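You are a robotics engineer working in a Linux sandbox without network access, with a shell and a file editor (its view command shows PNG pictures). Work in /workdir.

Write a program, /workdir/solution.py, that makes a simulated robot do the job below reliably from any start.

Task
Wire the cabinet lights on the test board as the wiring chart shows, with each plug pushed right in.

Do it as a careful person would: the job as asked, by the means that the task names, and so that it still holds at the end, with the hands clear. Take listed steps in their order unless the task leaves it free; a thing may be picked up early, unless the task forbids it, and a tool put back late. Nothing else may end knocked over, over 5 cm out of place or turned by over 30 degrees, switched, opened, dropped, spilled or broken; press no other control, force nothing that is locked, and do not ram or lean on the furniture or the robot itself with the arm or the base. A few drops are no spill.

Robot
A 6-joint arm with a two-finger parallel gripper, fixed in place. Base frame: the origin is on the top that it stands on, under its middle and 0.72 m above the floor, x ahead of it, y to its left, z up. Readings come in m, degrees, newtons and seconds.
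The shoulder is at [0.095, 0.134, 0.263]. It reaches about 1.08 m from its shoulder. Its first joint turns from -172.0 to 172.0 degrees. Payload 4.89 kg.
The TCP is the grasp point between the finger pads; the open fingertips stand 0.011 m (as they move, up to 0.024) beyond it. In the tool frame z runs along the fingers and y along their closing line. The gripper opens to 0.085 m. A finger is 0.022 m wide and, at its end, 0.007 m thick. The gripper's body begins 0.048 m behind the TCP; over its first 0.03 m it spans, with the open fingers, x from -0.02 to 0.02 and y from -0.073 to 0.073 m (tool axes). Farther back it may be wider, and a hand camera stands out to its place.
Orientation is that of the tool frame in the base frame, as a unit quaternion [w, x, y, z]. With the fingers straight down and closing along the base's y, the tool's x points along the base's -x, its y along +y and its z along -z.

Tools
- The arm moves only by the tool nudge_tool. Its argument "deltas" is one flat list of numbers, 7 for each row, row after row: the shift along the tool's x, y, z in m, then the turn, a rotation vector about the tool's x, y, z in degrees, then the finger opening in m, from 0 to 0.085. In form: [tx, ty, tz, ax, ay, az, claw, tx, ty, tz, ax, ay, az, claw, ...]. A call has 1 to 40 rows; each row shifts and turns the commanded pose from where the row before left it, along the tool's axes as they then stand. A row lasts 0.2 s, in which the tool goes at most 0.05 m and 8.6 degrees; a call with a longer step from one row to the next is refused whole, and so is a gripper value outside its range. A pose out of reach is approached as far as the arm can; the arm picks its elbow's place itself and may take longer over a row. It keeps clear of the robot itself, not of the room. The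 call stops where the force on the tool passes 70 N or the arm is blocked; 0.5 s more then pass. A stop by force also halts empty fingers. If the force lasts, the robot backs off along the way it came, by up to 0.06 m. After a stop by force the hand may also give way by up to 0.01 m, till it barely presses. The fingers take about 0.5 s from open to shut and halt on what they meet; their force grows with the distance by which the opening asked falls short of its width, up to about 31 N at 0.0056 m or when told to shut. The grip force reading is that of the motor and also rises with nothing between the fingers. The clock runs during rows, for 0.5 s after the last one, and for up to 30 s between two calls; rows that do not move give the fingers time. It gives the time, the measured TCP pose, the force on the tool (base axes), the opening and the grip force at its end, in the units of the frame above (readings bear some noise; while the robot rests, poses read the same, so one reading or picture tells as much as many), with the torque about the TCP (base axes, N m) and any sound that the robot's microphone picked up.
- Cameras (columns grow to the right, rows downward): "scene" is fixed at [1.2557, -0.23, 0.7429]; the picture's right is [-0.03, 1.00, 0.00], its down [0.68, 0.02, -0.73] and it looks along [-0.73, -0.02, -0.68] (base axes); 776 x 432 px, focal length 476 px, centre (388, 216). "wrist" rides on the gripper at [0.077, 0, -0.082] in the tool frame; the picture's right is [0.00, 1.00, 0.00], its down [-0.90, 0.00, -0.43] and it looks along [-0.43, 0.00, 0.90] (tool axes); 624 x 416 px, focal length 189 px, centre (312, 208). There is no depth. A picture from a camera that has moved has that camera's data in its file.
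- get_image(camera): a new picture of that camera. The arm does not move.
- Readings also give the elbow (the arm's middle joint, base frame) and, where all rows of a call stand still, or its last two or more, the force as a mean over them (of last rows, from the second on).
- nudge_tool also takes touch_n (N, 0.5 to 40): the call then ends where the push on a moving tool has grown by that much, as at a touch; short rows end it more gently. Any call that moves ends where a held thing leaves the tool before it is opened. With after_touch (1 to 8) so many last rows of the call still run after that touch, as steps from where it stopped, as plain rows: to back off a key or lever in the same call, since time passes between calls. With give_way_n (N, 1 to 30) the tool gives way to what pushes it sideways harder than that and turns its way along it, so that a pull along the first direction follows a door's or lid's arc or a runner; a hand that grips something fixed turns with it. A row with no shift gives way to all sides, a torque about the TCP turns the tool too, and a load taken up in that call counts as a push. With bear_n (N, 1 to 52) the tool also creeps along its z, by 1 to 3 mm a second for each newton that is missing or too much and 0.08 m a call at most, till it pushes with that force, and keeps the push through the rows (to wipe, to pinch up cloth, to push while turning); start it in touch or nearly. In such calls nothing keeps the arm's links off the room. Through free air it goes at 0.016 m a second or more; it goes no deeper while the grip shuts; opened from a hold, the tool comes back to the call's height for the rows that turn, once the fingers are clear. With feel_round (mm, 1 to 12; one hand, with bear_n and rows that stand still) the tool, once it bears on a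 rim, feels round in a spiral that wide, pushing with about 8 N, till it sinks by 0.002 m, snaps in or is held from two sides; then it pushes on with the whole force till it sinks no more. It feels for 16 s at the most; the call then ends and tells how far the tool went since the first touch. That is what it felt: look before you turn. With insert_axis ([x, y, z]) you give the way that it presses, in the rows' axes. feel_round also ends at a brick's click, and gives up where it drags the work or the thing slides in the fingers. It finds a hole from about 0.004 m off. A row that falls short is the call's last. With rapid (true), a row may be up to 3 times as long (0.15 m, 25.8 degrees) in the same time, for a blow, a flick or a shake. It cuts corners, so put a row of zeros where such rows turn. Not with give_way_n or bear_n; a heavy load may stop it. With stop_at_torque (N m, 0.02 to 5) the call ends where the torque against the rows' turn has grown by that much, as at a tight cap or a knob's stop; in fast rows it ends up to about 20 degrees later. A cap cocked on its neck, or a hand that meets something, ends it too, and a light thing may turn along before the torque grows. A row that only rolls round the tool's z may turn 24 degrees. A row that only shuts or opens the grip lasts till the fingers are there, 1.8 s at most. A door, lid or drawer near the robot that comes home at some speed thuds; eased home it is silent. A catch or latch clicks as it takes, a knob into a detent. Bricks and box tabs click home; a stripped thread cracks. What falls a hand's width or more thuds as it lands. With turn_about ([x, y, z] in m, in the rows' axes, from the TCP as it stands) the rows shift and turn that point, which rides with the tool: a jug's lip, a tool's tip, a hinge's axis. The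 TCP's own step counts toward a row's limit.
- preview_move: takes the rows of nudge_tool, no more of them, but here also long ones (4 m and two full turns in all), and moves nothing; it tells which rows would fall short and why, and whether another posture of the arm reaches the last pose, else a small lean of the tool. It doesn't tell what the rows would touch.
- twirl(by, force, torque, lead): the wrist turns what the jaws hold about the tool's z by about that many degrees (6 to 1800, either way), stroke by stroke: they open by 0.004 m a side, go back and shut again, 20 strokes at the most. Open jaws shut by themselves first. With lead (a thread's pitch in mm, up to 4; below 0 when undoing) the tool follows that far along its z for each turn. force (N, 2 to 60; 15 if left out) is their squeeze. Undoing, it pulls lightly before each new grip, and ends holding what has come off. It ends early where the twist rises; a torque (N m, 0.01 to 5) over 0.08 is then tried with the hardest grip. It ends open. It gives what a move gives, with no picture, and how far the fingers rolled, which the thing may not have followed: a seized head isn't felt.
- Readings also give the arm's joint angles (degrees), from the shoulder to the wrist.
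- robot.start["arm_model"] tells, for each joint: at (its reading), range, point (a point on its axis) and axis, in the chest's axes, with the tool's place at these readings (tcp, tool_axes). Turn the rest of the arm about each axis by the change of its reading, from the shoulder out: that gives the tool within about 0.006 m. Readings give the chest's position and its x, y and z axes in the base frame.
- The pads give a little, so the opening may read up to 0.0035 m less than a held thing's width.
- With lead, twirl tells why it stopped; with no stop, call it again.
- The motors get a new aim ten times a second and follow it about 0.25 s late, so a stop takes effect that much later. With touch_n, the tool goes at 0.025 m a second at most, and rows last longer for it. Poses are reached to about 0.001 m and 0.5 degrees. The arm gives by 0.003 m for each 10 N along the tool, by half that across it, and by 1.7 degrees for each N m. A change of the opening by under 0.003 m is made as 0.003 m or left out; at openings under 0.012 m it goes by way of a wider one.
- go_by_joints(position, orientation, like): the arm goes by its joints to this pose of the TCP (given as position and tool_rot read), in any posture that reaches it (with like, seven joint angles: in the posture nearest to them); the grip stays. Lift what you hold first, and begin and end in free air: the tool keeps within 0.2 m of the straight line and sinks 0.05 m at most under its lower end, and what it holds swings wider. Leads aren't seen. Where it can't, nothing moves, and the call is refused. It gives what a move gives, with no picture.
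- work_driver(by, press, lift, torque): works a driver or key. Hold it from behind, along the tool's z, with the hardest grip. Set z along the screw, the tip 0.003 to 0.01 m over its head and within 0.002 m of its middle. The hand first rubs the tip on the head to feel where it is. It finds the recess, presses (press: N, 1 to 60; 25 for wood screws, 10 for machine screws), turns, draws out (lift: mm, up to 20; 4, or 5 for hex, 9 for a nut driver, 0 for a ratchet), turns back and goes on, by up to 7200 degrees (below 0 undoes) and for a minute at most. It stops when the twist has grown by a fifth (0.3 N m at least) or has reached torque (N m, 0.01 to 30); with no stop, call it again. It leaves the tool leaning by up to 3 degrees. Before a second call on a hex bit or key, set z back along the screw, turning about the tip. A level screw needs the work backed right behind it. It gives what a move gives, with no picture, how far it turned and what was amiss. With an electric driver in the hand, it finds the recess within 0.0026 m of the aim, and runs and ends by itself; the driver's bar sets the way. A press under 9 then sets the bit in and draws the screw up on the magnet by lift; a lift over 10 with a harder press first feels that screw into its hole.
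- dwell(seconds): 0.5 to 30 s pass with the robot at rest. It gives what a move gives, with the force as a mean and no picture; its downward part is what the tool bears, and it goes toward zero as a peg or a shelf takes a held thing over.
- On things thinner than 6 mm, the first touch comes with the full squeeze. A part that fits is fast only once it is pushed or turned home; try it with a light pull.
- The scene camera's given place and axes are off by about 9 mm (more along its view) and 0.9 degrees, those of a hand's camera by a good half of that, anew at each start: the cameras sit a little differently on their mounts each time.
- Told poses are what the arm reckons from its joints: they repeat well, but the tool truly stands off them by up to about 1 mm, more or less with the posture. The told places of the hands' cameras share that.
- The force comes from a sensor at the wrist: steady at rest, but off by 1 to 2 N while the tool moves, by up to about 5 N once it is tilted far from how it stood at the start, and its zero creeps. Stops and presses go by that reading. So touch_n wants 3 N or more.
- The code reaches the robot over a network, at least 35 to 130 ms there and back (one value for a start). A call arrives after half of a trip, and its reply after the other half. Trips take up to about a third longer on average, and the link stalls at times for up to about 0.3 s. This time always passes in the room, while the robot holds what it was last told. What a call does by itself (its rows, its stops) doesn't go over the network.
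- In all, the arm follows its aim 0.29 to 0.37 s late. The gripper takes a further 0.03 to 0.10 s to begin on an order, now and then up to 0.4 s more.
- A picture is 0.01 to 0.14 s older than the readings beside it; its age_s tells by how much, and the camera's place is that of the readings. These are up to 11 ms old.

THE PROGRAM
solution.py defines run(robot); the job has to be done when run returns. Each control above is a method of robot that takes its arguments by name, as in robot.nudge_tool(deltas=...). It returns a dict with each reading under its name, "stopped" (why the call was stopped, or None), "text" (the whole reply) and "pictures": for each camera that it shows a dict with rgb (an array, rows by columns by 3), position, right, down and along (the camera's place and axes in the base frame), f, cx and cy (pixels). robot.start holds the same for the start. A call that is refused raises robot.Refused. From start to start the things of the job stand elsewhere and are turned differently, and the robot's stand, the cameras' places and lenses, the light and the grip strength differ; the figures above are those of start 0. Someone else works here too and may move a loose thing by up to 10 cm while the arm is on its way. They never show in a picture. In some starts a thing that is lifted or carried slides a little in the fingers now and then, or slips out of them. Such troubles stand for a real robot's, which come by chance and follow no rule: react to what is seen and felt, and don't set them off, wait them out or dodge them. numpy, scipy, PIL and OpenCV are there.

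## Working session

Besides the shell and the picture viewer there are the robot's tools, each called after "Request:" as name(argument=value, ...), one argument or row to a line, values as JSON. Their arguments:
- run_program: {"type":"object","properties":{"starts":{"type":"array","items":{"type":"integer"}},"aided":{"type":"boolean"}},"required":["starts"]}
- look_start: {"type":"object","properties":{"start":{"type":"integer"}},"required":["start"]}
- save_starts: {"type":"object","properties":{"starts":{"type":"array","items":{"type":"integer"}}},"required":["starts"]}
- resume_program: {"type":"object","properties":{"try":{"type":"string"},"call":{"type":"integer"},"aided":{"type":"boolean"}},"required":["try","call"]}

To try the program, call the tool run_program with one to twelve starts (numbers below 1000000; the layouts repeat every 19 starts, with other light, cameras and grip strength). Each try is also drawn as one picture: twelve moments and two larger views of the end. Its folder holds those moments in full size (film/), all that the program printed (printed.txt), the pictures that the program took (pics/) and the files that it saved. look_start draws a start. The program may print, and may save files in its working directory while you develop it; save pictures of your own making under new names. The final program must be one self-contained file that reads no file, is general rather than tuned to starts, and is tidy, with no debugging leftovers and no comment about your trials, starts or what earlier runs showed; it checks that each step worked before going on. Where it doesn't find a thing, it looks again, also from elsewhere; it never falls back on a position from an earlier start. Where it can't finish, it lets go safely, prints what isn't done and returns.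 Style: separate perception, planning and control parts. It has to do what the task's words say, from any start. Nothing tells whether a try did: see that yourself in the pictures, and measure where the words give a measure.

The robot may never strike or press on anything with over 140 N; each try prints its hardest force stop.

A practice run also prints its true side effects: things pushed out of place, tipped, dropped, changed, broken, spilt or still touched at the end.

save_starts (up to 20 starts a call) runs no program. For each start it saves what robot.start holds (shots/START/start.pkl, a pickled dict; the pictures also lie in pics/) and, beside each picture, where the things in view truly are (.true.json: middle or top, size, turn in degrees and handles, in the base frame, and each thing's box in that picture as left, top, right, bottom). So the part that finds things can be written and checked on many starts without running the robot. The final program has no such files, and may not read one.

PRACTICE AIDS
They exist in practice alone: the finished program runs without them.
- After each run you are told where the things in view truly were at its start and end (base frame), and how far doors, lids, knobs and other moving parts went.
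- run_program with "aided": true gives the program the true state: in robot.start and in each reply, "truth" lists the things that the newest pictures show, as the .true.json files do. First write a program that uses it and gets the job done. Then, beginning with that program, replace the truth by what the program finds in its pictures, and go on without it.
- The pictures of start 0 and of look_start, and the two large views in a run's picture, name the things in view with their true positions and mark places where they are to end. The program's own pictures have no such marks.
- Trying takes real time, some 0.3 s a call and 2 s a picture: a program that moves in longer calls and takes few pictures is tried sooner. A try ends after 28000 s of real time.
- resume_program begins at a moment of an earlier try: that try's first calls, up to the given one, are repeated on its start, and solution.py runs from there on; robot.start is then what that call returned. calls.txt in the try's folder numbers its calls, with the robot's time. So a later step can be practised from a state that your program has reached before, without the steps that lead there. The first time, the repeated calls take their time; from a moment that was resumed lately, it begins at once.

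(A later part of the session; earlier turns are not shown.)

```bash
cd /workdir; ls; wc -l src/*; cat mk.sh build.sh; cat src/a_head.py src/b_board.py
```

```text
__pycache__
build.sh
mk.sh
pics
runs
shots
solution.py
src
start0
w
  122 src/a_head.py
  217 src/b_board.py
  321 src/c_leads.py
  154 src/d_plan.py
  122 src/e_arm.py
  125 src/f_skills.py
  171 src/g_job.py
   28 src/x_survey.py
   21 src/z_dbg.py
 1281 total
#!/bin/bash
./build.sh $1 src/a_head.py src/b_board.py src/c_leads.py src/d_plan.py src/e_arm.py src/f_skills.py src/g_job.py
#!/bin/bash
# usage: build.sh dbg|final files...
mode=$1; shift
if [ $mode = dbg ]; then cat "$@" src/z_dbg.py | sed 's/#DBG //' > solution.py
else cat "$@" | grep -v '#DBG ' > solution.py; fi
python3 -m py_compile solution.py
"""Wire the cabinet lights on the test board as the wiring chart shows.

Parts: job data, perception, planning, control, and the job itself.
Unless noted, places are in the board frame: its origin is on the table under the middle
of the dimmer's front face, x points out of the sockets, y along the board, z up.
"""
import itertools
from dataclasses import dataclass, replace
from functools import cached_property
from typing import Optional

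import cv2
import numpy as np
from scipy import ndimage
from scipy.optimize import least_squares, linear_sum_assignment
from scipy.spatial import cKDTree
from scipy.spatial.distance import cdist
from scipy.spatial.transform import Rotation

# ======================================================================================
# Job data
# ======================================================================================

CHART = (
    ("black", "POWER SUPPLY out", "DIMMER power"),
    ("blue", "MOTION SENSOR out", "DIMMER sensor"),
    ("white", "DIMMER sink", "A in"),
    ("white", "A out", "B in"),
    ("white", "B out", "C in"),
    ("white", "DIMMER stove", "D in"),
    ("white", "D out", "E in"),
)
PARTNER = {a: b for _, *ends in CHART for a, b in (ends, ends[::-1])}
SOCKET_COLOUR = {socket: colour for colour, *ends in CHART for socket in ends}
SOCKET_Y = {
    "C in": -0.396, "B out": -0.339, "B in": -0.301, "A out": -0.244, "A in": -0.206,
    "POWER SUPPLY out": -0.135, "DIMMER sink": -0.057, "DIMMER power": -0.019,
    "DIMMER sensor": 0.019, "DIMMER stove": 0.057, "MOTION SENSOR out": 0.130,
    "D in": 0.201, "D out": 0.239, "E in": 0.296,
}
SOCKET_Z = 0.026
# Middle, width and brightness of each module: C, B, A, supply, dimmer, sensor, D, E.
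MODULES = ((-0.415, 0.076, 0.9), (-0.320, 0.076, 0.9), (-0.225, 0.076, 0.9),
           (-0.135, 0.070, 0.2), (0.0, 0.164, 0.9), (0.130, 0.058, 0.55),
           (0.220, 0.076, 0.9), (0.315, 0.076, 0.9))
MODULE_DEPTH, MODULE_TOP = 0.076, 0.040
BOARD_BACK, BOARD_ENDS = -0.110, (-0.465, 0.385)

PLUG_HALF_WIDTH, PLUG_HALF_LENGTH, RELIEF_LENGTH = 0.006, 0.013, 0.010
PIN_LENGTH = {"white": 0.010, "black": 0.010, "blue": 0.014}
PIN_RADIUS = {"white": 0.00275, "black": 0.00275, "blue": 0.00175}
CORD_RADIUS, CORD_LENGTH = 0.0018, 0.288
PLUG_OUTLINE = ((-0.013, -0.007), (-0.013, 0.007), (0.013, 0.007), (0.013, -0.007))
UNPAIRED = 40.0

FINGER_REACH, FINGER_HALF_WIDTH, FINGER_THICKNESS = 0.024, 0.011, 0.007
OPENING = 0.021

UP = np.array([0.0, 0.0, 1.0])


def turn_z(angle):
    return Rotation.from_rotvec(angle * UP).as_matrix()


def heading(angle):
    """Level unit vector(s) at the given angle(s)."""
    return np.stack([np.cos(angle), np.sin(angle)], -1)


def wrap(angle):
    return (angle + np.pi) % (2 * np.pi) - np.pi


@dataclass
class Frame:
    """Where the board frame lies in the robot's base frame."""
    x: float = 0.0
    y: float = 0.0
    yaw: float = 0.0

    def to_base(self, point, axes):
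        turn = turn_z(self.yaw)
        return turn @ point + (self.x, self.y, 0.0), turn @ axes

    def from_base(self, point, axes):
        turn = turn_z(-self.yaw)
        return turn @ (np.asarray(point) - (self.x, self.y, 0.0)), turn @ axes


@dataclass
class Hand:
    """A pose of the TCP. The camera's side of the hand faces away from yaw; lean tips the
    fingers from straight down toward the camera's side, roll tips them sideways."""
    place: np.ndarray
    yaw: float = 0.0
    lean: float = 0.0
    roll: float = 0.0

    def __post_init__(self):
        self.place = np.array(self.place, float)

    @property
    def axes(self):
        return Rotation.from_euler("ZXY", (self.yaw, self.roll, np.pi + self.lean)).as_matrix()

    @classmethod
    def from_axes(cls, place, axes):
        yaw, roll, lean = Rotation.from_matrix(axes).as_euler("ZXY")
        return cls(place, yaw, wrap(lean - np.pi), roll)

    def shifted(self, x=0.0, y=0.0, z=0.0):
        return replace(self, place=self.place + (x, y, z))

    def stepped(self, x=0.0, y=0.0, z=0.0):
        """Shifted along the tool's own axes."""
        return self.shifted(*self.axes @ (x, y, z))

    def at_height(self, z):
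        return self.shifted(z=z - self.place[2])



# ======================================================================================
# Perception: cameras and the board
# ======================================================================================

class View:
    """A picture with its camera's place; mount is the camera's shift and turn on its seat."""

    def __init__(self, picture, frame=Frame(), mount=np.zeros(6)):
        told = np.stack([picture["right"], picture["down"], picture["along"]], 1)
        told = Rotation.from_matrix(told).as_matrix()
        self.place, self.axes = frame.from_base(
            picture["position"] + told @ mount[:3],
            told @ Rotation.from_rotvec(mount[3:]).as_matrix())
        self.picture = picture
        self.focal = picture["f"]
        self.centre = np.array([picture["cx"], picture["cy"]]) - 0.5

    @cached_property
    def rgb(self):
        return np.ascontiguousarray(self.picture["rgb"], np.float32)

    def project(self, points):
        local = (np.asarray(points) - self.place) @ self.axes
        return self.centre + self.focal * local[..., :2] / np.maximum(local[..., 2:], 1e-3)

    def depth(self, points):
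        return (np.asarray(points) - self.place) @ self.axes[:, 2]

    def along_sight(self, points, height):
        """Where the lines of sight through the points meet a level plane."""
        rays = np.asarray(points) - self.place
        return self.place + rays * (height - self.place[2]) / rays[..., 2:]

    def on_level(self, pixels, height):
        """Where the rays of the pixels meet a level plane."""
        local = np.c_[(pixels - self.centre) / self.focal, np.ones(len(pixels))]
        return self.along_sight(self.place + local @ self.axes.T, height)

    def sample(self, points, layer=None):
        """Values of the picture (or of a layer of its size) at a 2-D array of points."""
        pixels = self.project(points).astype(np.float32)
        return cv2.remap(self.rgb if layer is None else layer,
                         pixels[..., 0], pixels[..., 1], cv2.INTER_LINEAR)

    def sees(self, points, free=None):
        """Which of a 2-D array of points lie in the picture, or in its free part."""
        layer = np.ones(self.rgb.shape[:2], np.float32) if free is None else free
        return self.sample(points, layer) > 0.99


def level_grid(x_range, y_range, height, step):
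    x, y = np.meshgrid(np.arange(*x_range, step), np.arange(*y_range, step), indexing="ij")
    return np.stack([x, y, np.full_like(x, height)], -1)


def greenness(rgb):
    return (rgb[..., 1] - (rgb[..., 0] + rgb[..., 2]) / 2) / (rgb[..., 1] + 12)


def clear_of_hand(view):
    """The part of a wrist picture that the hand, with fingers nearly shut, leaves free."""
    rows, columns = np.indices(view.rgb.shape[:2])
    side = abs(columns - view.centre[0]) / view.focal
    down = (rows - view.centre[1]) / view.focal
    return np.float32(down < np.interp(side, (0.22, 0.33, 0.54, 1.5), (0.06, 0.29, 0.31, 1.02)))


def board_patterns(points):
    """The brightness along the row of modules and the greenness round the board, as seen
    from above, each with the region in which it holds."""
    x, y = points[..., 0], points[..., 1]

    def near_board(margin):
        return ((x > BOARD_BACK - margin) & (x < margin)
                & (y > BOARD_ENDS[0] - margin) & (y < BOARD_ENDS[1] + margin))

    row = (x < 0) & (x > -MODULE_DEPTH)
    bright = np.full(x.shape, 0.55)
    for middle, width, shade in MODULES:
        bright[row & (abs(y - middle) < width / 2)] = shade
    around = near_board(0.03)
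    return (bright, around), (bright, around & row), (1.0 * ~near_board(0.0), around)


def match_board(rgb, seen, grid, yaw):
    """Best place of the board, turned by yaw, in a top view: (quality, x, y, yaw)."""
    step = grid[1, 0, 0] - grid[0, 0, 0]
    half = abs(turn_z(yaw)[:2, :2]) @ (0.14, 0.5)
    stencil = level_grid((-half[0], half[0]), (-half[1], half[1]), 0.0, step)
    layers = rgb.mean(-1), rgb.mean(-1), np.clip(greenness(rgb), 0.0, 0.15)
    score = 0.0
    for layer, (pattern, region) in zip(layers, board_patterns(stencil @ turn_z(yaw))):
        layer = np.float32(np.where(seen, layer - layer[seen].mean(), 0.0))
        weight = np.float32(region / region.sum())
        pattern = np.float32((pattern - pattern[region].mean()) / pattern[region].std())
        mean, square, product = (
            cv2.matchTemplate(a, b, cv2.TM_CCORR)
            for a, b in ((layer, weight), (layer ** 2, weight), (layer, weight * pattern)))
        score += product / np.sqrt(np.maximum(square - mean ** 2, 0) + 0.1 * layer.var() + 1e-6)
    best = np.unravel_index(score.argmax(), score.shape)
    return (score[best] / len(layers), *(grid[best][:2] + half), yaw)


def spot_board(picture, from_hand=False):
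    """The rough board frame from a picture that shows most of the board, or None."""
    view = View(picture)
    free = clear_of_hand(view) if from_hand else None

    def matches(step, angles):
        grid = level_grid((-1.35, 1.35), (-1.35, 1.35), 0.03, step)
        rgb, seen = view.sample(grid), view.sees(grid, free)
        return sorted((match_board(rgb, seen, grid, np.radians(a)) for a in angles), reverse=True)

    best = np.degrees(matches(0.01, range(0, 360, 4))[0][3])
    quality, x, y, yaw = matches(0.005, np.add.outer((best, best + 180), np.arange(-3, 4)).ravel())[0]
    #DBG dbg('spot', quality, x, y, yaw)
    return Frame(x, y, wrap(yaw)) if quality > 0.3 else None


def shared_features(pictures, frame):
    """For each two pictures, the pixels at which both show the same print on the modules."""
    step = 0.0007
    grid = level_grid((-MODULE_DEPTH - 0.02, 0.02), BOARD_ENDS, MODULE_TOP, step)
    sift, features = cv2.SIFT_create(), []
    for picture in pictures:
        view = View(picture, frame)
        usable = view.sees(grid, clear_of_hand(view))
        usable &= np.linalg.norm(grid - view.place, axis=-1) < 0.27
        keys, marks = sift.detectAndCompute(np.uint8(view.sample(grid).mean(-1)), np.uint8(usable))
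        places = np.array([(key.pt[1], key.pt[0], 0.25) for key in keys]).reshape(-1, 3)
        places = grid[0, 0] + (places - 0.25) * step
        features.append((places, view.project(places), marks))
    shared = {}
    for (i, a), (j, b) in itertools.combinations(enumerate(features), 2):
        if min(len(a[0]), len(b[0])) < 5:
            continue
        unlike = cdist(a[2], b[2]) + 1e4 * (cdist(a[0], b[0]) > 0.035)
        ranked = np.sort(unlike, 1)
        good = (ranked[:, 0] < 220) & (ranked[:, 0] < 0.7 * ranked[:, 1])
        shared[i, j] = a[1][good], b[1][unlike.argmin(1)[good]]
    return shared


def fit_mount(pictures, frame):
    """The wrist camera's shift and turn on its seat that make the pictures agree, or None."""
    shared = shared_features(pictures, frame)
    spread = np.array([0.005, 0.005, 0.008, 0.01, 0.01, 0.01])

    def misfit(mount):
        views = [View(picture, frame, mount) for picture in pictures]
        errors = [(views[i].on_level(a, MODULE_TOP) - views[j].on_level(b, MODULE_TOP))[:, :2].ravel()
                  for (i, j), (a, b) in shared.items()]
        return np.concatenate(errors + [0.0005 * mount / spread]) * 1000

    mount = np.zeros(6)
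    for scale in (3.0, 0.5):
        fit = least_squares(misfit, mount, loss="cauchy", f_scale=scale, x_scale=spread)
        mount = fit.x
    return mount if (abs(fit.fun) < 0.7).sum() > 150 else None


def module_edges(view):
    """Where a view shows the white modules' top edges against what lies below them.

    Gives the points of the nominal outline, its outward normals, and the points as seen."""
    points, normals = [], []
    for middle, width, shade in MODULES:
        across = np.arange(-MODULE_DEPTH + 0.008, -0.006, 0.004)
        along = middle + np.arange(-width / 2 + 0.008, width / 2 - 0.006, 0.004)
        edges = [([(x, middle + s * width / 2) for x in across], (0, s, 0)) for s in (-1, 1)]
        edges += [([(x, y) for y in along], (s, 0, 0)) for x, s in ((0.0, 1), (-MODULE_DEPTH, -1))]
        for places, normal in edges if shade > 0.7 else ():
            points += [(x, y, MODULE_TOP) for x, y in places]
            normals += [normal] * len(places)
    points, normals = np.array(points), np.array(normals, float)
    sight = view.place - points
    lean = (sight * normals).sum(1) / sight[:, 2]
    bare = (lean < 0.02) & (np.hypot(sight[:, 0], sight[:, 1]) < 1.2 * sight[:, 2])
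    bare &= (normals[:, 1] == 0) | (lean > -0.5)
    blue, free = cv2.GaussianBlur(view.rgb[..., 2], (0, 0), 0.6), clear_of_hand(view)
    offsets = np.linspace(-0.004, 0.004, 55)
    inner, outer = (points[:, None] + (offsets[:, None] + d) * normals[:, None] for d in (-7e-4, 7e-4))
    profile = view.sample(inner, blue) - view.sample(outer, blue)
    peak = profile.max(1)
    weight = np.clip(profile - 0.6 * peak[:, None], 0, None) + 1e-9
    seen = points + ((weight @ offsets) / weight.sum(1))[:, None] * normals
    good = bare & view.sees(outer, free).all(1) & view.sees(inner, free).all(1)
    good &= (peak > 15) & (np.maximum(profile[:, 0], profile[:, -1]) < 0.6 * peak)
    return points[good], normals[good], seen[good]


def fit_board(pictures, frame, mount):
    """The exact board frame from wrist pictures taken above it, or None if they don't fit."""
    def moved(x, y, yaw):
        place, _ = frame.to_base(np.array([x, y, 0.0]), np.eye(3))
        return Frame(place[0], place[1], frame.yaw + yaw)

    views = [View(picture, frame, mount) for picture in pictures]
    grid = level_grid((-0.22, 0.22), (-0.56, 0.56), MODULE_TOP, 0.002)
    nearness = np.array([view.sees(grid, clear_of_hand(view))
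                         / np.linalg.norm(grid - view.place, axis=-1) for view in views])
    rgb = np.choose(nearness.argmax(0)[..., None], [view.sample(grid) for view in views])
    frame = moved(*max(match_board(rgb, nearness.max(0) > 0, grid, yaw)
                       for yaw in np.radians(np.arange(-3, 3.1, 0.5)))[1:])
    for _ in range(3):
        edges = [module_edges(View(picture, frame, mount)) for picture in pictures]
        points, normals, seen = (np.concatenate(part) for part in zip(*edges))
        if min((normals[:, 0] != 0).sum(), (normals[:, 1] != 0).sum()) < 25:
            return None
        effect = np.c_[normals[:, :2], np.cross(points, normals)[:, 2], np.ones(len(points))]
        errors = ((seen - points) * normals).sum(1)
        fit = least_squares(lambda change: (effect @ change - errors) * 1000, np.zeros(4),
                            loss="cauchy", f_scale=0.5, x_scale=1e-3)
        frame = moved(*fit.x[:3])
    return frame if np.median(abs(fit.fun)) < 0.7 else None
```

```bash
cd /workdir; cat src/c_leads.py
```

```text
# ======================================================================================
# Perception: plugs and cords
# ======================================================================================

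@dataclass(eq=False)
class Plug:
    """The middle of a plug's body; its cord leaves toward yaw, rising by pitch."""
    colour: str
    place: np.ndarray
    yaw: float = 0.0
    pitch: float = 0.0
    socket: Optional[str] = None
    trace: Optional["Trace"] = None

    @classmethod
    def seated(cls, colour, socket):
        return cls(colour, np.array([PLUG_HALF_LENGTH, SOCKET_Y[socket], SOCKET_Z]), socket=socket)

    @property
    def axes(self):
        return Rotation.from_euler("ZY", (self.yaw, -self.pitch)).as_matrix()

    def at(self, points):
        """Board places of points given toward the plug's cord, across it and upward."""
        return self.place + np.asarray(points) @ self.axes.T

    def local(self, places):
        """How far places on the table lie toward the plug's cord and across it."""
        return (places[..., :2] - self.place[:2]) @ turn_z(self.yaw)[:2, :2]

    def distance(self, other):
        return np.linalg.norm((self.place - other.place)[:2])

    @property
    def tail(self):
        return self.at((PLUG_HALF_LENGTH + RELIEF_LENGTH, 0.0, 0.0))


@dataclass(eq=False)
class Trace:
    """Courses that the first half of a plug's cord may take, with each one's last state."""
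    courses: list
    states: np.ndarray
    costs: np.ndarray


@dataclass(eq=False)
class Lead:
    """Two plugs and the course of the cord from the first to the second."""
    plugs: tuple
    cord: np.ndarray
    cost: float
    certainty: float = 0.0

    def seen_from(self, plug):
        """The other plug, and the cord's course toward it."""
        return (self.plugs[1], self.cord) if plug is self.plugs[0] else (self.plugs[0], self.cord[::-1])


def ramp(values, low, high):
    """0 at low, 1 at high, level beyond."""
    return np.clip((values - low) / (high - low), 0.0, 1.0)


def patch(along, across, step=0.002):
    """Points that cover a range along a plug and, on both its sides, a range across it."""
    half = level_grid((along[0], along[1] + 1e-6), (across[0], across[1] + 1e-6), 0.0, step)
    return np.concatenate([half, half * (1, -1, 1)]).reshape(-1, 3)


class TopView:
    """A wrist picture laid flat on the table, with layers that tell what lies where."""

    def __init__(self, view, middle, reach, step):
        self.view, self.step = view, step
        self.grid = level_grid((max(middle[0] - reach, -0.02), min(middle[0] + reach, 0.37)),
                               (middle[1] - reach, middle[1] + reach), CORD_RADIUS, step)
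        self.known = np.float32(view.sees(self.grid, clear_of_hand(view)) & (self.grid[..., 0] > 0.004))
        rgb = view.sample(self.grid)
        ground = np.float32(cv2.medianBlur(np.uint8(rgb), 2 * int(0.022 / step) + 1))
        rgb = cv2.GaussianBlur(rgb, (0, 0), 0.0005 / step)
        red, green, blue = np.moveaxis((rgb + 4) / (ground + 4), -1, 0)
        self.table = cv2.erode(ramp(greenness(ground), 0.05, 0.08), self.disc(0.009))
        self.grey = ramp(greenness(rgb) / np.maximum(greenness(ground), 0.05), 0.8, 0.4) * self.table
        white = np.maximum(ramp(np.minimum(red, blue), 1.05, 1.35), 0.7 * self.grey * ramp(green, 0.6, 0.8))
        black = np.maximum(ramp(green, 0.7, 0.4), self.grey * ramp(green, 0.8, 0.6))
        black = cv2.morphologyEx(black, cv2.MORPH_CLOSE, self.disc(0.001))
        self.bodies = self._by_colour(white, black, ramp(blue / red, 1.25, 1.75))
        self.cords = self._by_colour(white, ramp(green, 0.88, 0.6), ramp(blue / red, 1.08, 1.4))

    def _by_colour(self, white, black, blue):
        return {"white": white * (1 - blue) * self.known, "black": black * (1 - blue) * self.known,
                "blue": blue * self.known}

    def disc(self, radius):
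        return cv2.getStructuringElement(cv2.MORPH_ELLIPSE, (2 * round(radius / self.step) + 1,) * 2)

    def flat(self, points):
        """Where points appear on the table."""
        return self.view.along_sight(points, CORD_RADIUS)[..., :2]

    def raised(self, courses, height):
        """The true places of courses that sink from a height to the table."""
        sunk = ramp(np.arange(courses.shape[1]), 0, 24)
        rise = (height - CORD_RADIUS) * (1 + np.cos(np.pi * sunk)) / 2
        return np.float32(courses + (self.view.place[:2] - courses) * rise[:, None] / self.view.place[2])

    def read(self, layer, places, outside=0.0):
        """A layer's values at places on the table."""
        cells = np.moveaxis((places - self.grid[0, 0, :2]) / self.step, -1, 0)
        return ndimage.map_coordinates(layer, cells, order=1, cval=outside)


PLUG_SURROUNDS = (
    (0.5, patch((0.014, 0.022), (0.001, 0.001))),
    (0.2, patch((0.024, 0.030), (0.0, 0.0))),
    (-0.3, patch((0.020, 0.028), (0.007, 0.009))),
    (-0.4, patch((-0.023, -0.019), (0.004, 0.008))),
    (-0.2, patch((-0.032, -0.026), (0.001, 0.003))),
)


def find_plugs(top):
    """The plugs that lie on the table in a top view, the clearest first."""
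    yaws = np.radians(np.arange(0, 360, 7.5))
    turns = np.array([turn_z(yaw).T for yaw in yaws])
    every = (slice(None, None, round(0.002 / top.step)),) * 2
    hits = []
    for colour, layer in top.bodies.items():
        core = cv2.erode(layer, top.disc(0.004)) * top.table
        places = top.view.along_sight(top.grid[every][core[every] > 0.4], PLUG_HALF_WIDTH)

        def cover(values, points):
            return top.read(values, top.flat(places[:, None, None] + points @ turns)).mean(-1)

        body = cover(ramp(core, 0.2, 0.7), patch((-0.008, 0.008), (0.001, 0.001)))
        score = body + sum(weight * cover(top.cords[colour] if weight > 0 else layer, points)
                           for weight, points in PLUG_SURROUNDS)
        hits += [(row.max(), Plug(colour, place, wrap(yaws[row.argmax()])))
                 for place, row in zip(places, score * (body > 0.55)) if row.max() > 0.9]
    plugs = []
    for score, plug in sorted(hits, key=lambda hit: -hit[0]):
        if not any((abs(other.local(plug.place)) < (0.026, 0.010)).all() for other in plugs):
            plugs.append(plug)
            #DBG plug.score = score
    return plugs


def outline_distance(plug, camera, places):
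    """How far outside a plug's outline (below 0: inside) a camera sees the places."""
    eye, rays = (camera - plug.place) @ plug.axes, (places - camera) @ plug.axes

    def box(height, start, end, half_width, taper=0.0, rounding=0.0015):
        along, across = (eye[:2] + rays[:, :2] * (height - eye[2]) / rays[:, 2:]).T
        over = np.stack([abs(along - (start + end) / 2) - (end - start) / 2,
                         abs(across) - half_width + taper * (along - start)]) + rounding
        return np.hypot(*np.maximum(over, 0)) + np.minimum(over.max(0), 0) - rounding

    end, shoulder = PLUG_HALF_LENGTH, PLUG_HALF_WIDTH - 0.001
    return np.minimum.reduce([
        box(shoulder, -end, end, PLUG_HALF_WIDTH), box(-shoulder, -end, end, PLUG_HALF_WIDTH),
        box(0.0, end - 0.002, end + RELIEF_LENGTH + 0.003, 0.0042, taper=0.15),
        box(0.0, -end - PIN_LENGTH[plug.colour], 0.0, PIN_RADIUS[plug.colour])])


def fit_plug(tops, guess):
    """The plug's pose that best explains its outline in the views, and the misfit left."""
    def posed(values):
        return Plug(guess.colour, values[:3], values[3], values[4])

    samples = []
    for top in tops:
        near = abs(guess.local(top.grid - top.view.along_sight(guess.place, CORD_RADIUS) + guess.place))
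        near = (near < (0.036, 0.016)).all(-1) & (top.known > 0)
        samples.append((top, top.grid[near], np.maximum(top.bodies[guess.colour], top.grey)[near]))

    def errors(values):
        parts = []
        for top, places, solid in samples:
            distance = outline_distance(posed(values), top.view.place, places)
            error = 0.5 - 0.5 * np.tanh((distance - values[5]) / 0.0008) - solid
            parts.append(error * np.where(solid > 0.5, 0.7, 1.0))
        return np.concatenate(parts + [(values[[2, 4, 5]] - (PLUG_HALF_WIDTH, 0, 0)) / (0.002, 0.1, 0.0003)])

    fit = least_squares(errors, [*guess.place, guess.yaw, guess.pitch, 0.0],
                        x_scale=(0.001, 0.001, 0.001, 0.05, 0.05, 0.001), max_nfev=30)
    plug = posed(fit.x)
    gaps = np.concatenate([1 - solid[outline_distance(plug, top.view.place, places) < 0]
                           for top, places, solid in samples] + [[1.0]])
    #DBG plug.swell = fit.x[5]
    return plug, gaps.mean()


def cord_toll(top, colour, plugs):
    """What it costs a cord of this colour to pass each place of a top view."""
    own = top.cords[colour].copy()
    hidden = np.maximum.reduce([1 - top.known] + [0.9 * layer for layer in top.bodies.values()])
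    for plug in plugs:
        corners = top.flat(plug.at([(u, v, 0) for u, v in PLUG_OUTLINE]))
        cv2.fillPoly(own, [np.int32((corners - top.grid[0, 0, :2])[:, ::-1] / top.step)], 0.0)
    toll = 3.0 * np.minimum(ramp(own, 0.7, 0.0), 1 - 0.85 * hidden)
    return toll + 0.3 * (1 - cv2.GaussianBlur(own, (0, 0), 0.001 / top.step))


def trace_cord(top, plug, toll):
    """Follows the first half of a plug's cord by a beam search that favours smooth courses."""
    stride, beam = 0.004, 700
    bends = np.radians([-12, -6, -3, 0, 3, 6, 12])
    side, turn = (a.ravel() for a in np.meshgrid(np.linspace(-3, 3, 7), np.linspace(-3, 3, 7)))
    places = top.flat(plug.tail) + 0.001 * side[:, None] * heading(plug.yaw + np.pi / 2)
    angles, curves, costs = plug.yaw + 0.12 * turn, 0 * turn, 0.1 * (side ** 2 + turn ** 2)
    courses, fronts = places[:, None], []
    for length in np.arange(stride, CORD_LENGTH / 2 + 0.018, stride):
        parent, change = np.repeat(np.arange(len(costs)), len(bends)), np.tile(bends, len(costs))
        curves = curves[parent] + change
        angles = angles[parent] + curves
        move = stride * heading(angles - curves / 2)
        places = places[parent] + move
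        costs = costs[parent] + 2.0 * curves ** 2 + 25.0 * change ** 2
        costs += (top.read(toll, places, 0.8) + top.read(toll, places - move / 2, 0.8)) / 2
        order = np.argsort(costs)
        cells = np.round(np.c_[places / 0.002, angles / 0.13])[order] @ (4e6, 2e3, 1)
        keep = order[np.sort(np.unique(cells, return_index=True)[1])[:beam]]
        places, angles, curves, costs = places[keep], angles[keep], curves[keep], costs[keep]
        courses = np.concatenate([courses[parent[keep]], places[:, None]], 1)
        if length > CORD_LENGTH / 2 - 0.026:
            surplus = np.full(len(keep), length - CORD_LENGTH / 2)
            fronts.append((top.raised(courses, plug.tail[2]), np.c_[places / 0.003, heading(angles) / 0.3, surplus / 0.009], costs))
    courses, states, costs = zip(*fronts)
    return Trace([course for front in courses for course in front], np.concatenate(states), np.concatenate(costs))


def join(first, second):
    """The cheapest lead of the right length whose halves start at these plugs, or None."""
    a, b = first.trace, second.trace
    if first.colour != second.colour or first.distance(second) > CORD_LENGTH + 0.05:
        return None
    tree = cKDTree(np.c_[b.states * (1, 1, -1, -1, -1), np.sqrt(b.costs)])
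    gap, partner = tree.query(np.c_[a.states, 0 * a.costs], distance_upper_bound=np.sqrt(2 * UNPAIRED))
    costs = gap ** 2 + a.costs
    best = costs.argmin()
    if costs[best] > 2 * UNPAIRED:
        return None
    return Lead((first, second), np.concatenate([a.courses[best], b.courses[partner[best]][-2::-1]]), costs[best])


def pair_up(plugs, known_pairs):
    """The leads that explain the plugs best, each with its lead over the best rival reading."""
    leads = {pair: lead for pair in itertools.combinations(plugs, 2) if (lead := join(*pair))}
    for pair, lead in leads.items():
        lead.cost += pair[0].distance(pair[1]) / 0.025
        lead.cost -= 5.0 * any(all(min(plug.distance(old) for plug in pair) < 0.02 for old in known)
                               for known in known_pairs)

    def readings(rest):
        if not rest:
            yield 0.0, ()
            return
        yield from ((cost + UNPAIRED, chosen) for cost, chosen in readings(rest[1:]))
        for mate in rest[1:]:
            if lead := leads.get((rest[0], mate)):
                for cost, chosen in readings([plug for plug in rest[1:] if plug is not mate]):
                    yield cost + lead.cost, (lead, *chosen)

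    best = []
    for colour in PIN_LENGTH:
        own = [plug for plug in plugs if plug.colour == colour]
        ranked = sorted(readings(own), key=lambda reading: reading[0])
        for lead in ranked[0][1]:
            lead.certainty = next(cost for cost, chosen in ranked if lead not in chosen) - ranked[0][0]
            best.append(lead)
        left = [plug for plug in own if not any(plug in lead.plugs for lead in best)]
        if len(left) == 2 and len(own) == 2 * sum(row[0] == colour for row in CHART):
            halves = [plug.trace.courses[plug.trace.costs.argmin()] for plug in left]
            best.append(Lead(tuple(left), np.concatenate([halves[0], halves[1][::-1]]), 2 * UNPAIRED))
    return best


class Bench:
    """What is known of the plugs and leads, kept up to date from pictures taken above them."""

    FIELD = 0.21

    def __init__(self):
        self.plugs, self.leads = [], []

    @property
    def loose(self):
        return [plug for plug in self.plugs if not plug.socket]

    @property
    def seated(self):
        return {plug.socket: plug for plug in self.plugs if plug.socket}

    def lead_of(self, plug):
        return next((lead for lead in self.leads if plug in lead.plugs), None)

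    def seat(self, plug, socket):
        """Notes that a plug now sits in a socket."""
        plug.place, plug.yaw, plug.socket, plug.trace = Plug.seated(plug.colour, socket).place, 0.0, socket, None

    def update(self, view):
        """Replaces what was known of the strip of the table under a camera."""
        def aside(plug):
            return abs(plug.place[1] - view.place[1])

        top = TopView(view, view.place, 0.36, 0.001)
        seated = [plug for plug in self.seated.values() if aside(plug) < self.FIELD or not plug.trace]
        found = [plug for plug in find_plugs(top) if aside(plug) < self.FIELD + 0.01
                 and not any(np.linalg.norm(top.flat(plug.place) - top.flat(other.place)) < 0.016
                             for other in self.seated.values())]
        kept = [old for old in self.loose
                if aside(old) > self.FIELD and all(old.distance(plug) > 0.012 for plug in found)]
        tolls = {colour: cord_toll(top, colour, found + seated) for colour in top.cords}
        for plug in found + seated:
            plug.trace = trace_cord(top, plug, tolls[plug.colour])
        self.plugs = list(self.seated.values()) + kept + found
        self.leads = pair_up(self.plugs, [lead.plugs for lead in self.leads])
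        #DBG self.top = top
```

```bash
cd /workdir; cat src/d_plan.py src/e_arm.py
```

```text
# ======================================================================================
# Planning
# ======================================================================================

CARRY_HEIGHT = 0.042
LEANS_AND_ROLLS = np.radians([(0, 0), (10, 0), (20, 0), (0, 7), (0, -7), (30, 0), (0, 13), (0, -13),
                              (38, 0), (0, 19), (0, -19), (0, 25), (0, -25)])


@dataclass
class Move:
    """Bring a plug to a socket or, without a socket, back to the table."""
    cost: float
    plug: Plug
    socket: Optional[str]


@dataclass
class Grip:
    """Where the hand takes a plug, and how the plug then sits in it."""
    hand: Hand
    lean: float
    hold: np.ndarray

    @classmethod
    def on(cls, plug, lean, roll, floor):
        """The fingers stay behind the plug's front and above floor."""
        hand = Hand(plug.place, plug.yaw, lean - plug.pitch, roll)
        tip = np.array([0.004 - PLUG_HALF_LENGTH + FINGER_HALF_WIDTH * np.cos(lean), 0.0,
                        0.0015 - PLUG_HALF_WIDTH + FINGER_HALF_WIDTH * np.sin(lean)])
        hand = hand.stepped(*tip @ Hand(tip, 0.0, lean).axes - (0.0, 0.0, FINGER_REACH))
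        slope = hand.axes[2]
        lowest = (hand.place[2] + FINGER_REACH * slope[2]
                  - abs(slope[:2]) @ (FINGER_HALF_WIDTH, OPENING / 2 + FINGER_THICKNESS))
        hand = hand.stepped(z=max(floor - lowest, 0.0) / slope[2])
        rolled_up = PLUG_HALF_WIDTH * (abs(np.sin(roll)) + np.cos(roll) - 1)
        return cls(hand, lean, (plug.place - hand.place) @ hand.axes - (0.0, 0.0, rolled_up))

    def placing(self, place, yaw=0.0):
        """The hand's pose with the plug level and its middle at this place."""
        return Hand(place, yaw, self.lean).stepped(*-self.hold)

    def plug_place(self, hand):
        return hand.stepped(*self.hold).place


def way_to(grip, place):
    """The hand's poses from a grip over the other things and down to a place for the plug."""
    above = grip.placing((*place[:2], CARRY_HEIGHT))
    return [grip.hand.at_height(max(above.place[2], grip.hand.place[2] + 0.012)), above, grip.placing(place)]


def before_socket(socket, gap):
    """The place of a plug's middle with its pin's tip this far before a socket."""
    x = PLUG_HALF_LENGTH + PIN_LENGTH[SOCKET_COLOUR[socket]] + gap
    return np.array([x, SOCKET_Y[socket], SOCKET_Z])


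def body_points(plug):
    return plug.at(patch((-0.020, 0.020), (0.0, 0.0), 0.004).tolist()
                   + patch((-0.012, 0.012), (0.005, 0.005), 0.004).tolist())[:, :2]


def surroundings(bench, plug, own_stretch=0.04):
    """Points on the other plugs, and on all cords but the stretch next to this plug."""
    bodies = [body_points(other) for other in bench.plugs if other is not plug]
    cords = [lead.cord for lead in bench.leads if plug not in lead.plugs]
    if lead := bench.lead_of(plug):
        cords.append(lead.seen_from(plug)[1][round(own_stretch / 0.004):])
    return (np.concatenate(part + [np.empty((0, 2))]) for part in (bodies, cords))


def crowding(bench, plug, pose=None):
    """What is in the fingers' way at a plug: "plug", "cord across", "cord beside" or None."""
    bodies, cords = (abs((pose or plug).local(points) - (0.002, 0.0)) for points in surroundings(bench, plug))
    span = OPENING / 2 + FINGER_THICKNESS
    if (bodies < (FINGER_HALF_WIDTH + 0.002, span + 0.001)).all(1).any():
        return "plug"
    if (cords < (FINGER_HALF_WIDTH + 0.003, PLUG_HALF_WIDTH)).all(1).any():
        return "cord across"
    if (cords < (FINGER_HALF_WIDTH + 0.005, span + 0.004)).all(1).any():
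        return "cord beside"
    return None


def hanging_loop(sockets):
    """About the course that a cord takes between two sockets."""
    y, other_y = (SOCKET_Y[socket] for socket in sockets)
    start, part = 2 * PLUG_HALF_LENGTH + RELIEF_LENGTH, np.linspace(0, 1, 60)[:, None]
    reach = start + (CORD_LENGTH - 0.45 * abs(y - other_y)) / 1.55
    corners = np.array([(start, y), (reach, y), (reach, other_y), (start, other_y)])
    return sum(weight * part ** k * (1 - part) ** (3 - k) * corners[k] for k, weight in enumerate((1, 3, 3, 1)))


def untwisted(lead):
    """A lead's plugs in the order along the board that leaves its cord without a twist."""
    first, second = lead.plugs
    steps = np.diff(lead.cord[::3], axis=0)
    angles = np.unwrap(np.r_[first.yaw, np.arctan2(steps[:, 1], steps[:, 0]), second.yaw + np.pi])
    return (first, second) if angles[-1] - second.yaw > 0 else (second, first)


def possible_moves(bench):
    """The moves that bring the wiring nearer to the chart, each with how risky it is."""
    hindrance = {"plug": 12.0, "cord across": 9.0, "cord beside": 1.0, None: 0.0}
    seated = bench.seated
    for lead in bench.leads:
        for plug, other in (lead.plugs, lead.plugs[::-1]):
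            goal = PARTNER.get(other.socket)
            if goal and goal not in seated and not plug.socket:
                yield Move(hindrance[crowding(bench, plug)] - 6.0, plug, goal)
            if goal and plug.socket != goal and (plug.socket or goal in seated) and lead.certainty > 20:
                yield Move(20.0, plug if plug.socket else other, None)
    for colour in PIN_LENGTH:
        leads = [lead for lead in bench.leads
                 if all(plug.colour == colour and not plug.socket for plug in lead.plugs)]
        links = [sorted(ends, key=SOCKET_Y.get) for shade, *ends in CHART
                 if shade == colour and not seated.keys() & ends]
        if not leads or not links:
            continue
        apart = np.subtract.outer([sum(plug.place[1] for plug in lead.plugs) for lead in leads],
                                  [sum(map(SOCKET_Y.get, ends)) for ends in links])
        for i, k in zip(*linear_sum_assignment(apart ** 2)):
            lead, sockets = leads[i], links[k]
            loop, plugs = hanging_loop(sockets), untwisted(lead)
            covered = sum(ramp(cdist(loop, body_points(plug)).min(), 0.025, 0.008)
                          for plug in bench.loose if plug not in plugs)
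            for side, plug, other, socket in zip((-1, 1), plugs, plugs[::-1], sockets):
                room = side * (SOCKET_Y[socket] - other.place[1])
                yield Move(hindrance[crowding(bench, plug)] + 0.4 * hindrance[crowding(bench, other)]
                           + 3.0 * covered + 3.0 * ramp(room, 0.06, 0.01) + 4.0 * (lead.certainty < 10),
                           plug, socket)


def free_spot(bench, plug):
    """A place near a plug's own where it can be laid down clear of everything else."""
    spots = level_grid((0.07, 0.2), (plug.place[1] - 0.06, plug.place[1] + 0.06), PLUG_HALF_WIDTH, 0.01)
    spots = spots.reshape(-1, 3)
    others = np.concatenate([*surroundings(bench, plug, 0.15), [(1.0, 0.0)]])
    room = np.minimum(cdist(spots[:, :2], others).min(1), 0.035)
    return spots[(room - 0.1 * np.linalg.norm(spots - plug.place, axis=1)).argmax()]


def tug_point(bench, plug):
    """The place and direction of a free bit of a plug's cord, by which to draw the plug out."""
    cord = plug.trace.courses[plug.trace.costs.argmin()]
    others = np.concatenate([*surroundings(bench, plug, 0.15), [(1.0, 0.0)]])
    picks = np.arange(3, 26)
    room = np.minimum(cdist(cord[picks], others).min(1), 0.02)
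    best = picks[(room - 0.0002 * picks).argmax()]
    along = cord[best + 2] - cord[best - 2]
    return cord[best], np.arctan2(along[1], along[0])

# ======================================================================================
# Control: the arm
# ======================================================================================

class Arm:
    """Moves the hand through poses given in the board frame, and takes its pictures."""

    STEP, TURN, ROWS = 0.045, np.radians(8.2), 40

    def __init__(self, robot):
        self.robot, self.frame, self.mount = robot, Frame(), np.zeros(6)
        self.reading = robot.start
        self.opening = min(self.reading["width"], 0.085)
        self.aim = self._measured()
        model = robot.start["arm_model"]
        self.pivot = np.add(self.reading["chest position"], model["point"][0])[:2]
        self.side_offset = np.subtract(model["tcp"], model["point"][0]) @ model["axis"][1]
        self.heard = ""

    def _measured(self):
        w, x, y, z = self.reading["tool_rot"]
        return np.array(self.reading["position"]), Rotation.from_quat([x, y, z, w]).as_matrix()

    @property
    def pose(self):
        """Where the hand is."""
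        return Hand.from_axes(*self.frame.from_base(*self._measured()))

    @property
    def target(self):
        """Where the hand was last told to be."""
        return Hand.from_axes(*self.frame.from_base(*self.aim))

    @property
    def force(self):
        return turn_z(-self.frame.yaw) @ self.reading["ft_force"]

    @property
    def width(self):
        return self.reading["width"]

    def wrist_angle(self, hand):
        """The last joint's angle with the hand upright at this place and yaw."""
        x, y = self.frame.to_base(hand.place, np.eye(3))[0][:2] - self.pivot
        swing = np.arctan2(y, x) - np.arcsin(min(self.side_offset / np.hypot(x, y), 1.0))
        return wrap(swing - self.frame.yaw - hand.yaw)

    def drawn_in(self, hand, radius):
        """The pose moved toward the arm's first joint, if it is farther from it than radius."""
        outward = hand.place[:2] - self.frame.from_base((*self.pivot, 0.0), np.eye(3))[0][:2]
        return hand.shifted(*outward * min(radius / np.linalg.norm(outward) - 1, 0.0))

    def _rows(self, legs, longest_turn=TURN):
        """Rows along the legs (hand, opening, longest step), and the aim that each leaves."""
        start, (place, axes), rows, aims = self.target, self.aim, [], []
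        for goal, opening, step in legs:
            turn = wrap(goal.yaw - start.yaw)
            wrist_turn = self.wrist_angle(goal) - self.wrist_angle(start)
            turn += 2 * np.pi * np.round((-wrist_turn - turn) / (2 * np.pi))
            shift = goal.place - start.place
            turns = np.array([turn, goal.lean - start.lean, goal.roll - start.roll])
            count = int(max(np.linalg.norm(shift) / step, np.linalg.norm(turns) / longest_turn)) + 1
            for part in np.arange(1, count + 1) / count:
                hand = Hand(start.place + part * shift, *(start.yaw, start.lean, start.roll) + part * turns)
                new_place, new_axes = self.frame.to_base(hand.place, hand.axes)
                spin = Rotation.from_matrix(axes.T @ new_axes).as_rotvec()
                spin *= min(1.0, 1.04 * longest_turn / (np.linalg.norm(spin) + 1e-9))
                rows.append([*(axes.T @ (new_place - place)), *np.degrees(spin), opening])
                place, axes = new_place, axes @ Rotation.from_rotvec(spin).as_matrix()
                aims.append((place, axes))
            start = goal
        return rows, aims

    def leg(self, hand, opening=None, step=STEP):
        return hand, self.opening if opening is None else opening, step

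    def follow(self, *legs, pressing=False, **options):
        """Runs the legs; tells whether the hand got to their end."""
        rows, aims = self._rows(legs)
        for first in range(0, len(rows), self.ROWS):
            part = rows[first:first + self.ROWS]
            self.reading = self.robot.nudge_tool(deltas=[float(v) for row in part for v in row], **options)
            self.aim, self.opening = aims[first + len(part) - 1], part[-1][6]
            self.heard += str(self.reading.get("heard", ""))
            #DBG dbg_move(self)
            place, axes = self._measured()
            off = place - self.aim[0]
            twist = Rotation.from_matrix(self.aim[1].T @ axes).as_rotvec()
            astray = np.linalg.norm(off) > 0.004 or np.linalg.norm(twist) > np.radians(2)
            if self.reading["stopped"] or (astray and not pressing):
                self.aim = place, axes
                return False
            if not pressing:
                self.aim = self.aim[0] + 0.4 * off, self.aim[1] @ Rotation.from_rotvec(0.3 * twist).as_matrix()
        return True

    def move(self, hand, opening=None, step=STEP, **options):
        return self.follow(self.leg(hand, opening, step), **options)

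    def go(self, *hands, opening=None):
        """Moves through the poses and settles at the last."""
        return self.follow(*(self.leg(hand, opening) for hand in hands + hands[-1:]))

    def grasp(self, opening):
        """Shuts or opens the fingers where the hand is."""
        return self.move(self.target, opening, pressing=True)

    def reaches(self, hands):
        """Whether the arm could go through these poses from where it is."""
        rows, _ = self._rows([self.leg(hand, step=0.2) for hand in hands], np.radians(40))
        reply = self.robot.preview_move(deltas=[float(v) for row in rows for v in row])
        return "fall short" not in reply["text"]

    def picture(self, camera="wrist"):
        picture = self.robot.get_image(camera=camera)["pictures"][camera]
        #DBG dbg_picture(self, picture, camera)
        return picture

    def view(self):
        return View(self.picture(), self.frame, self.mount)
```

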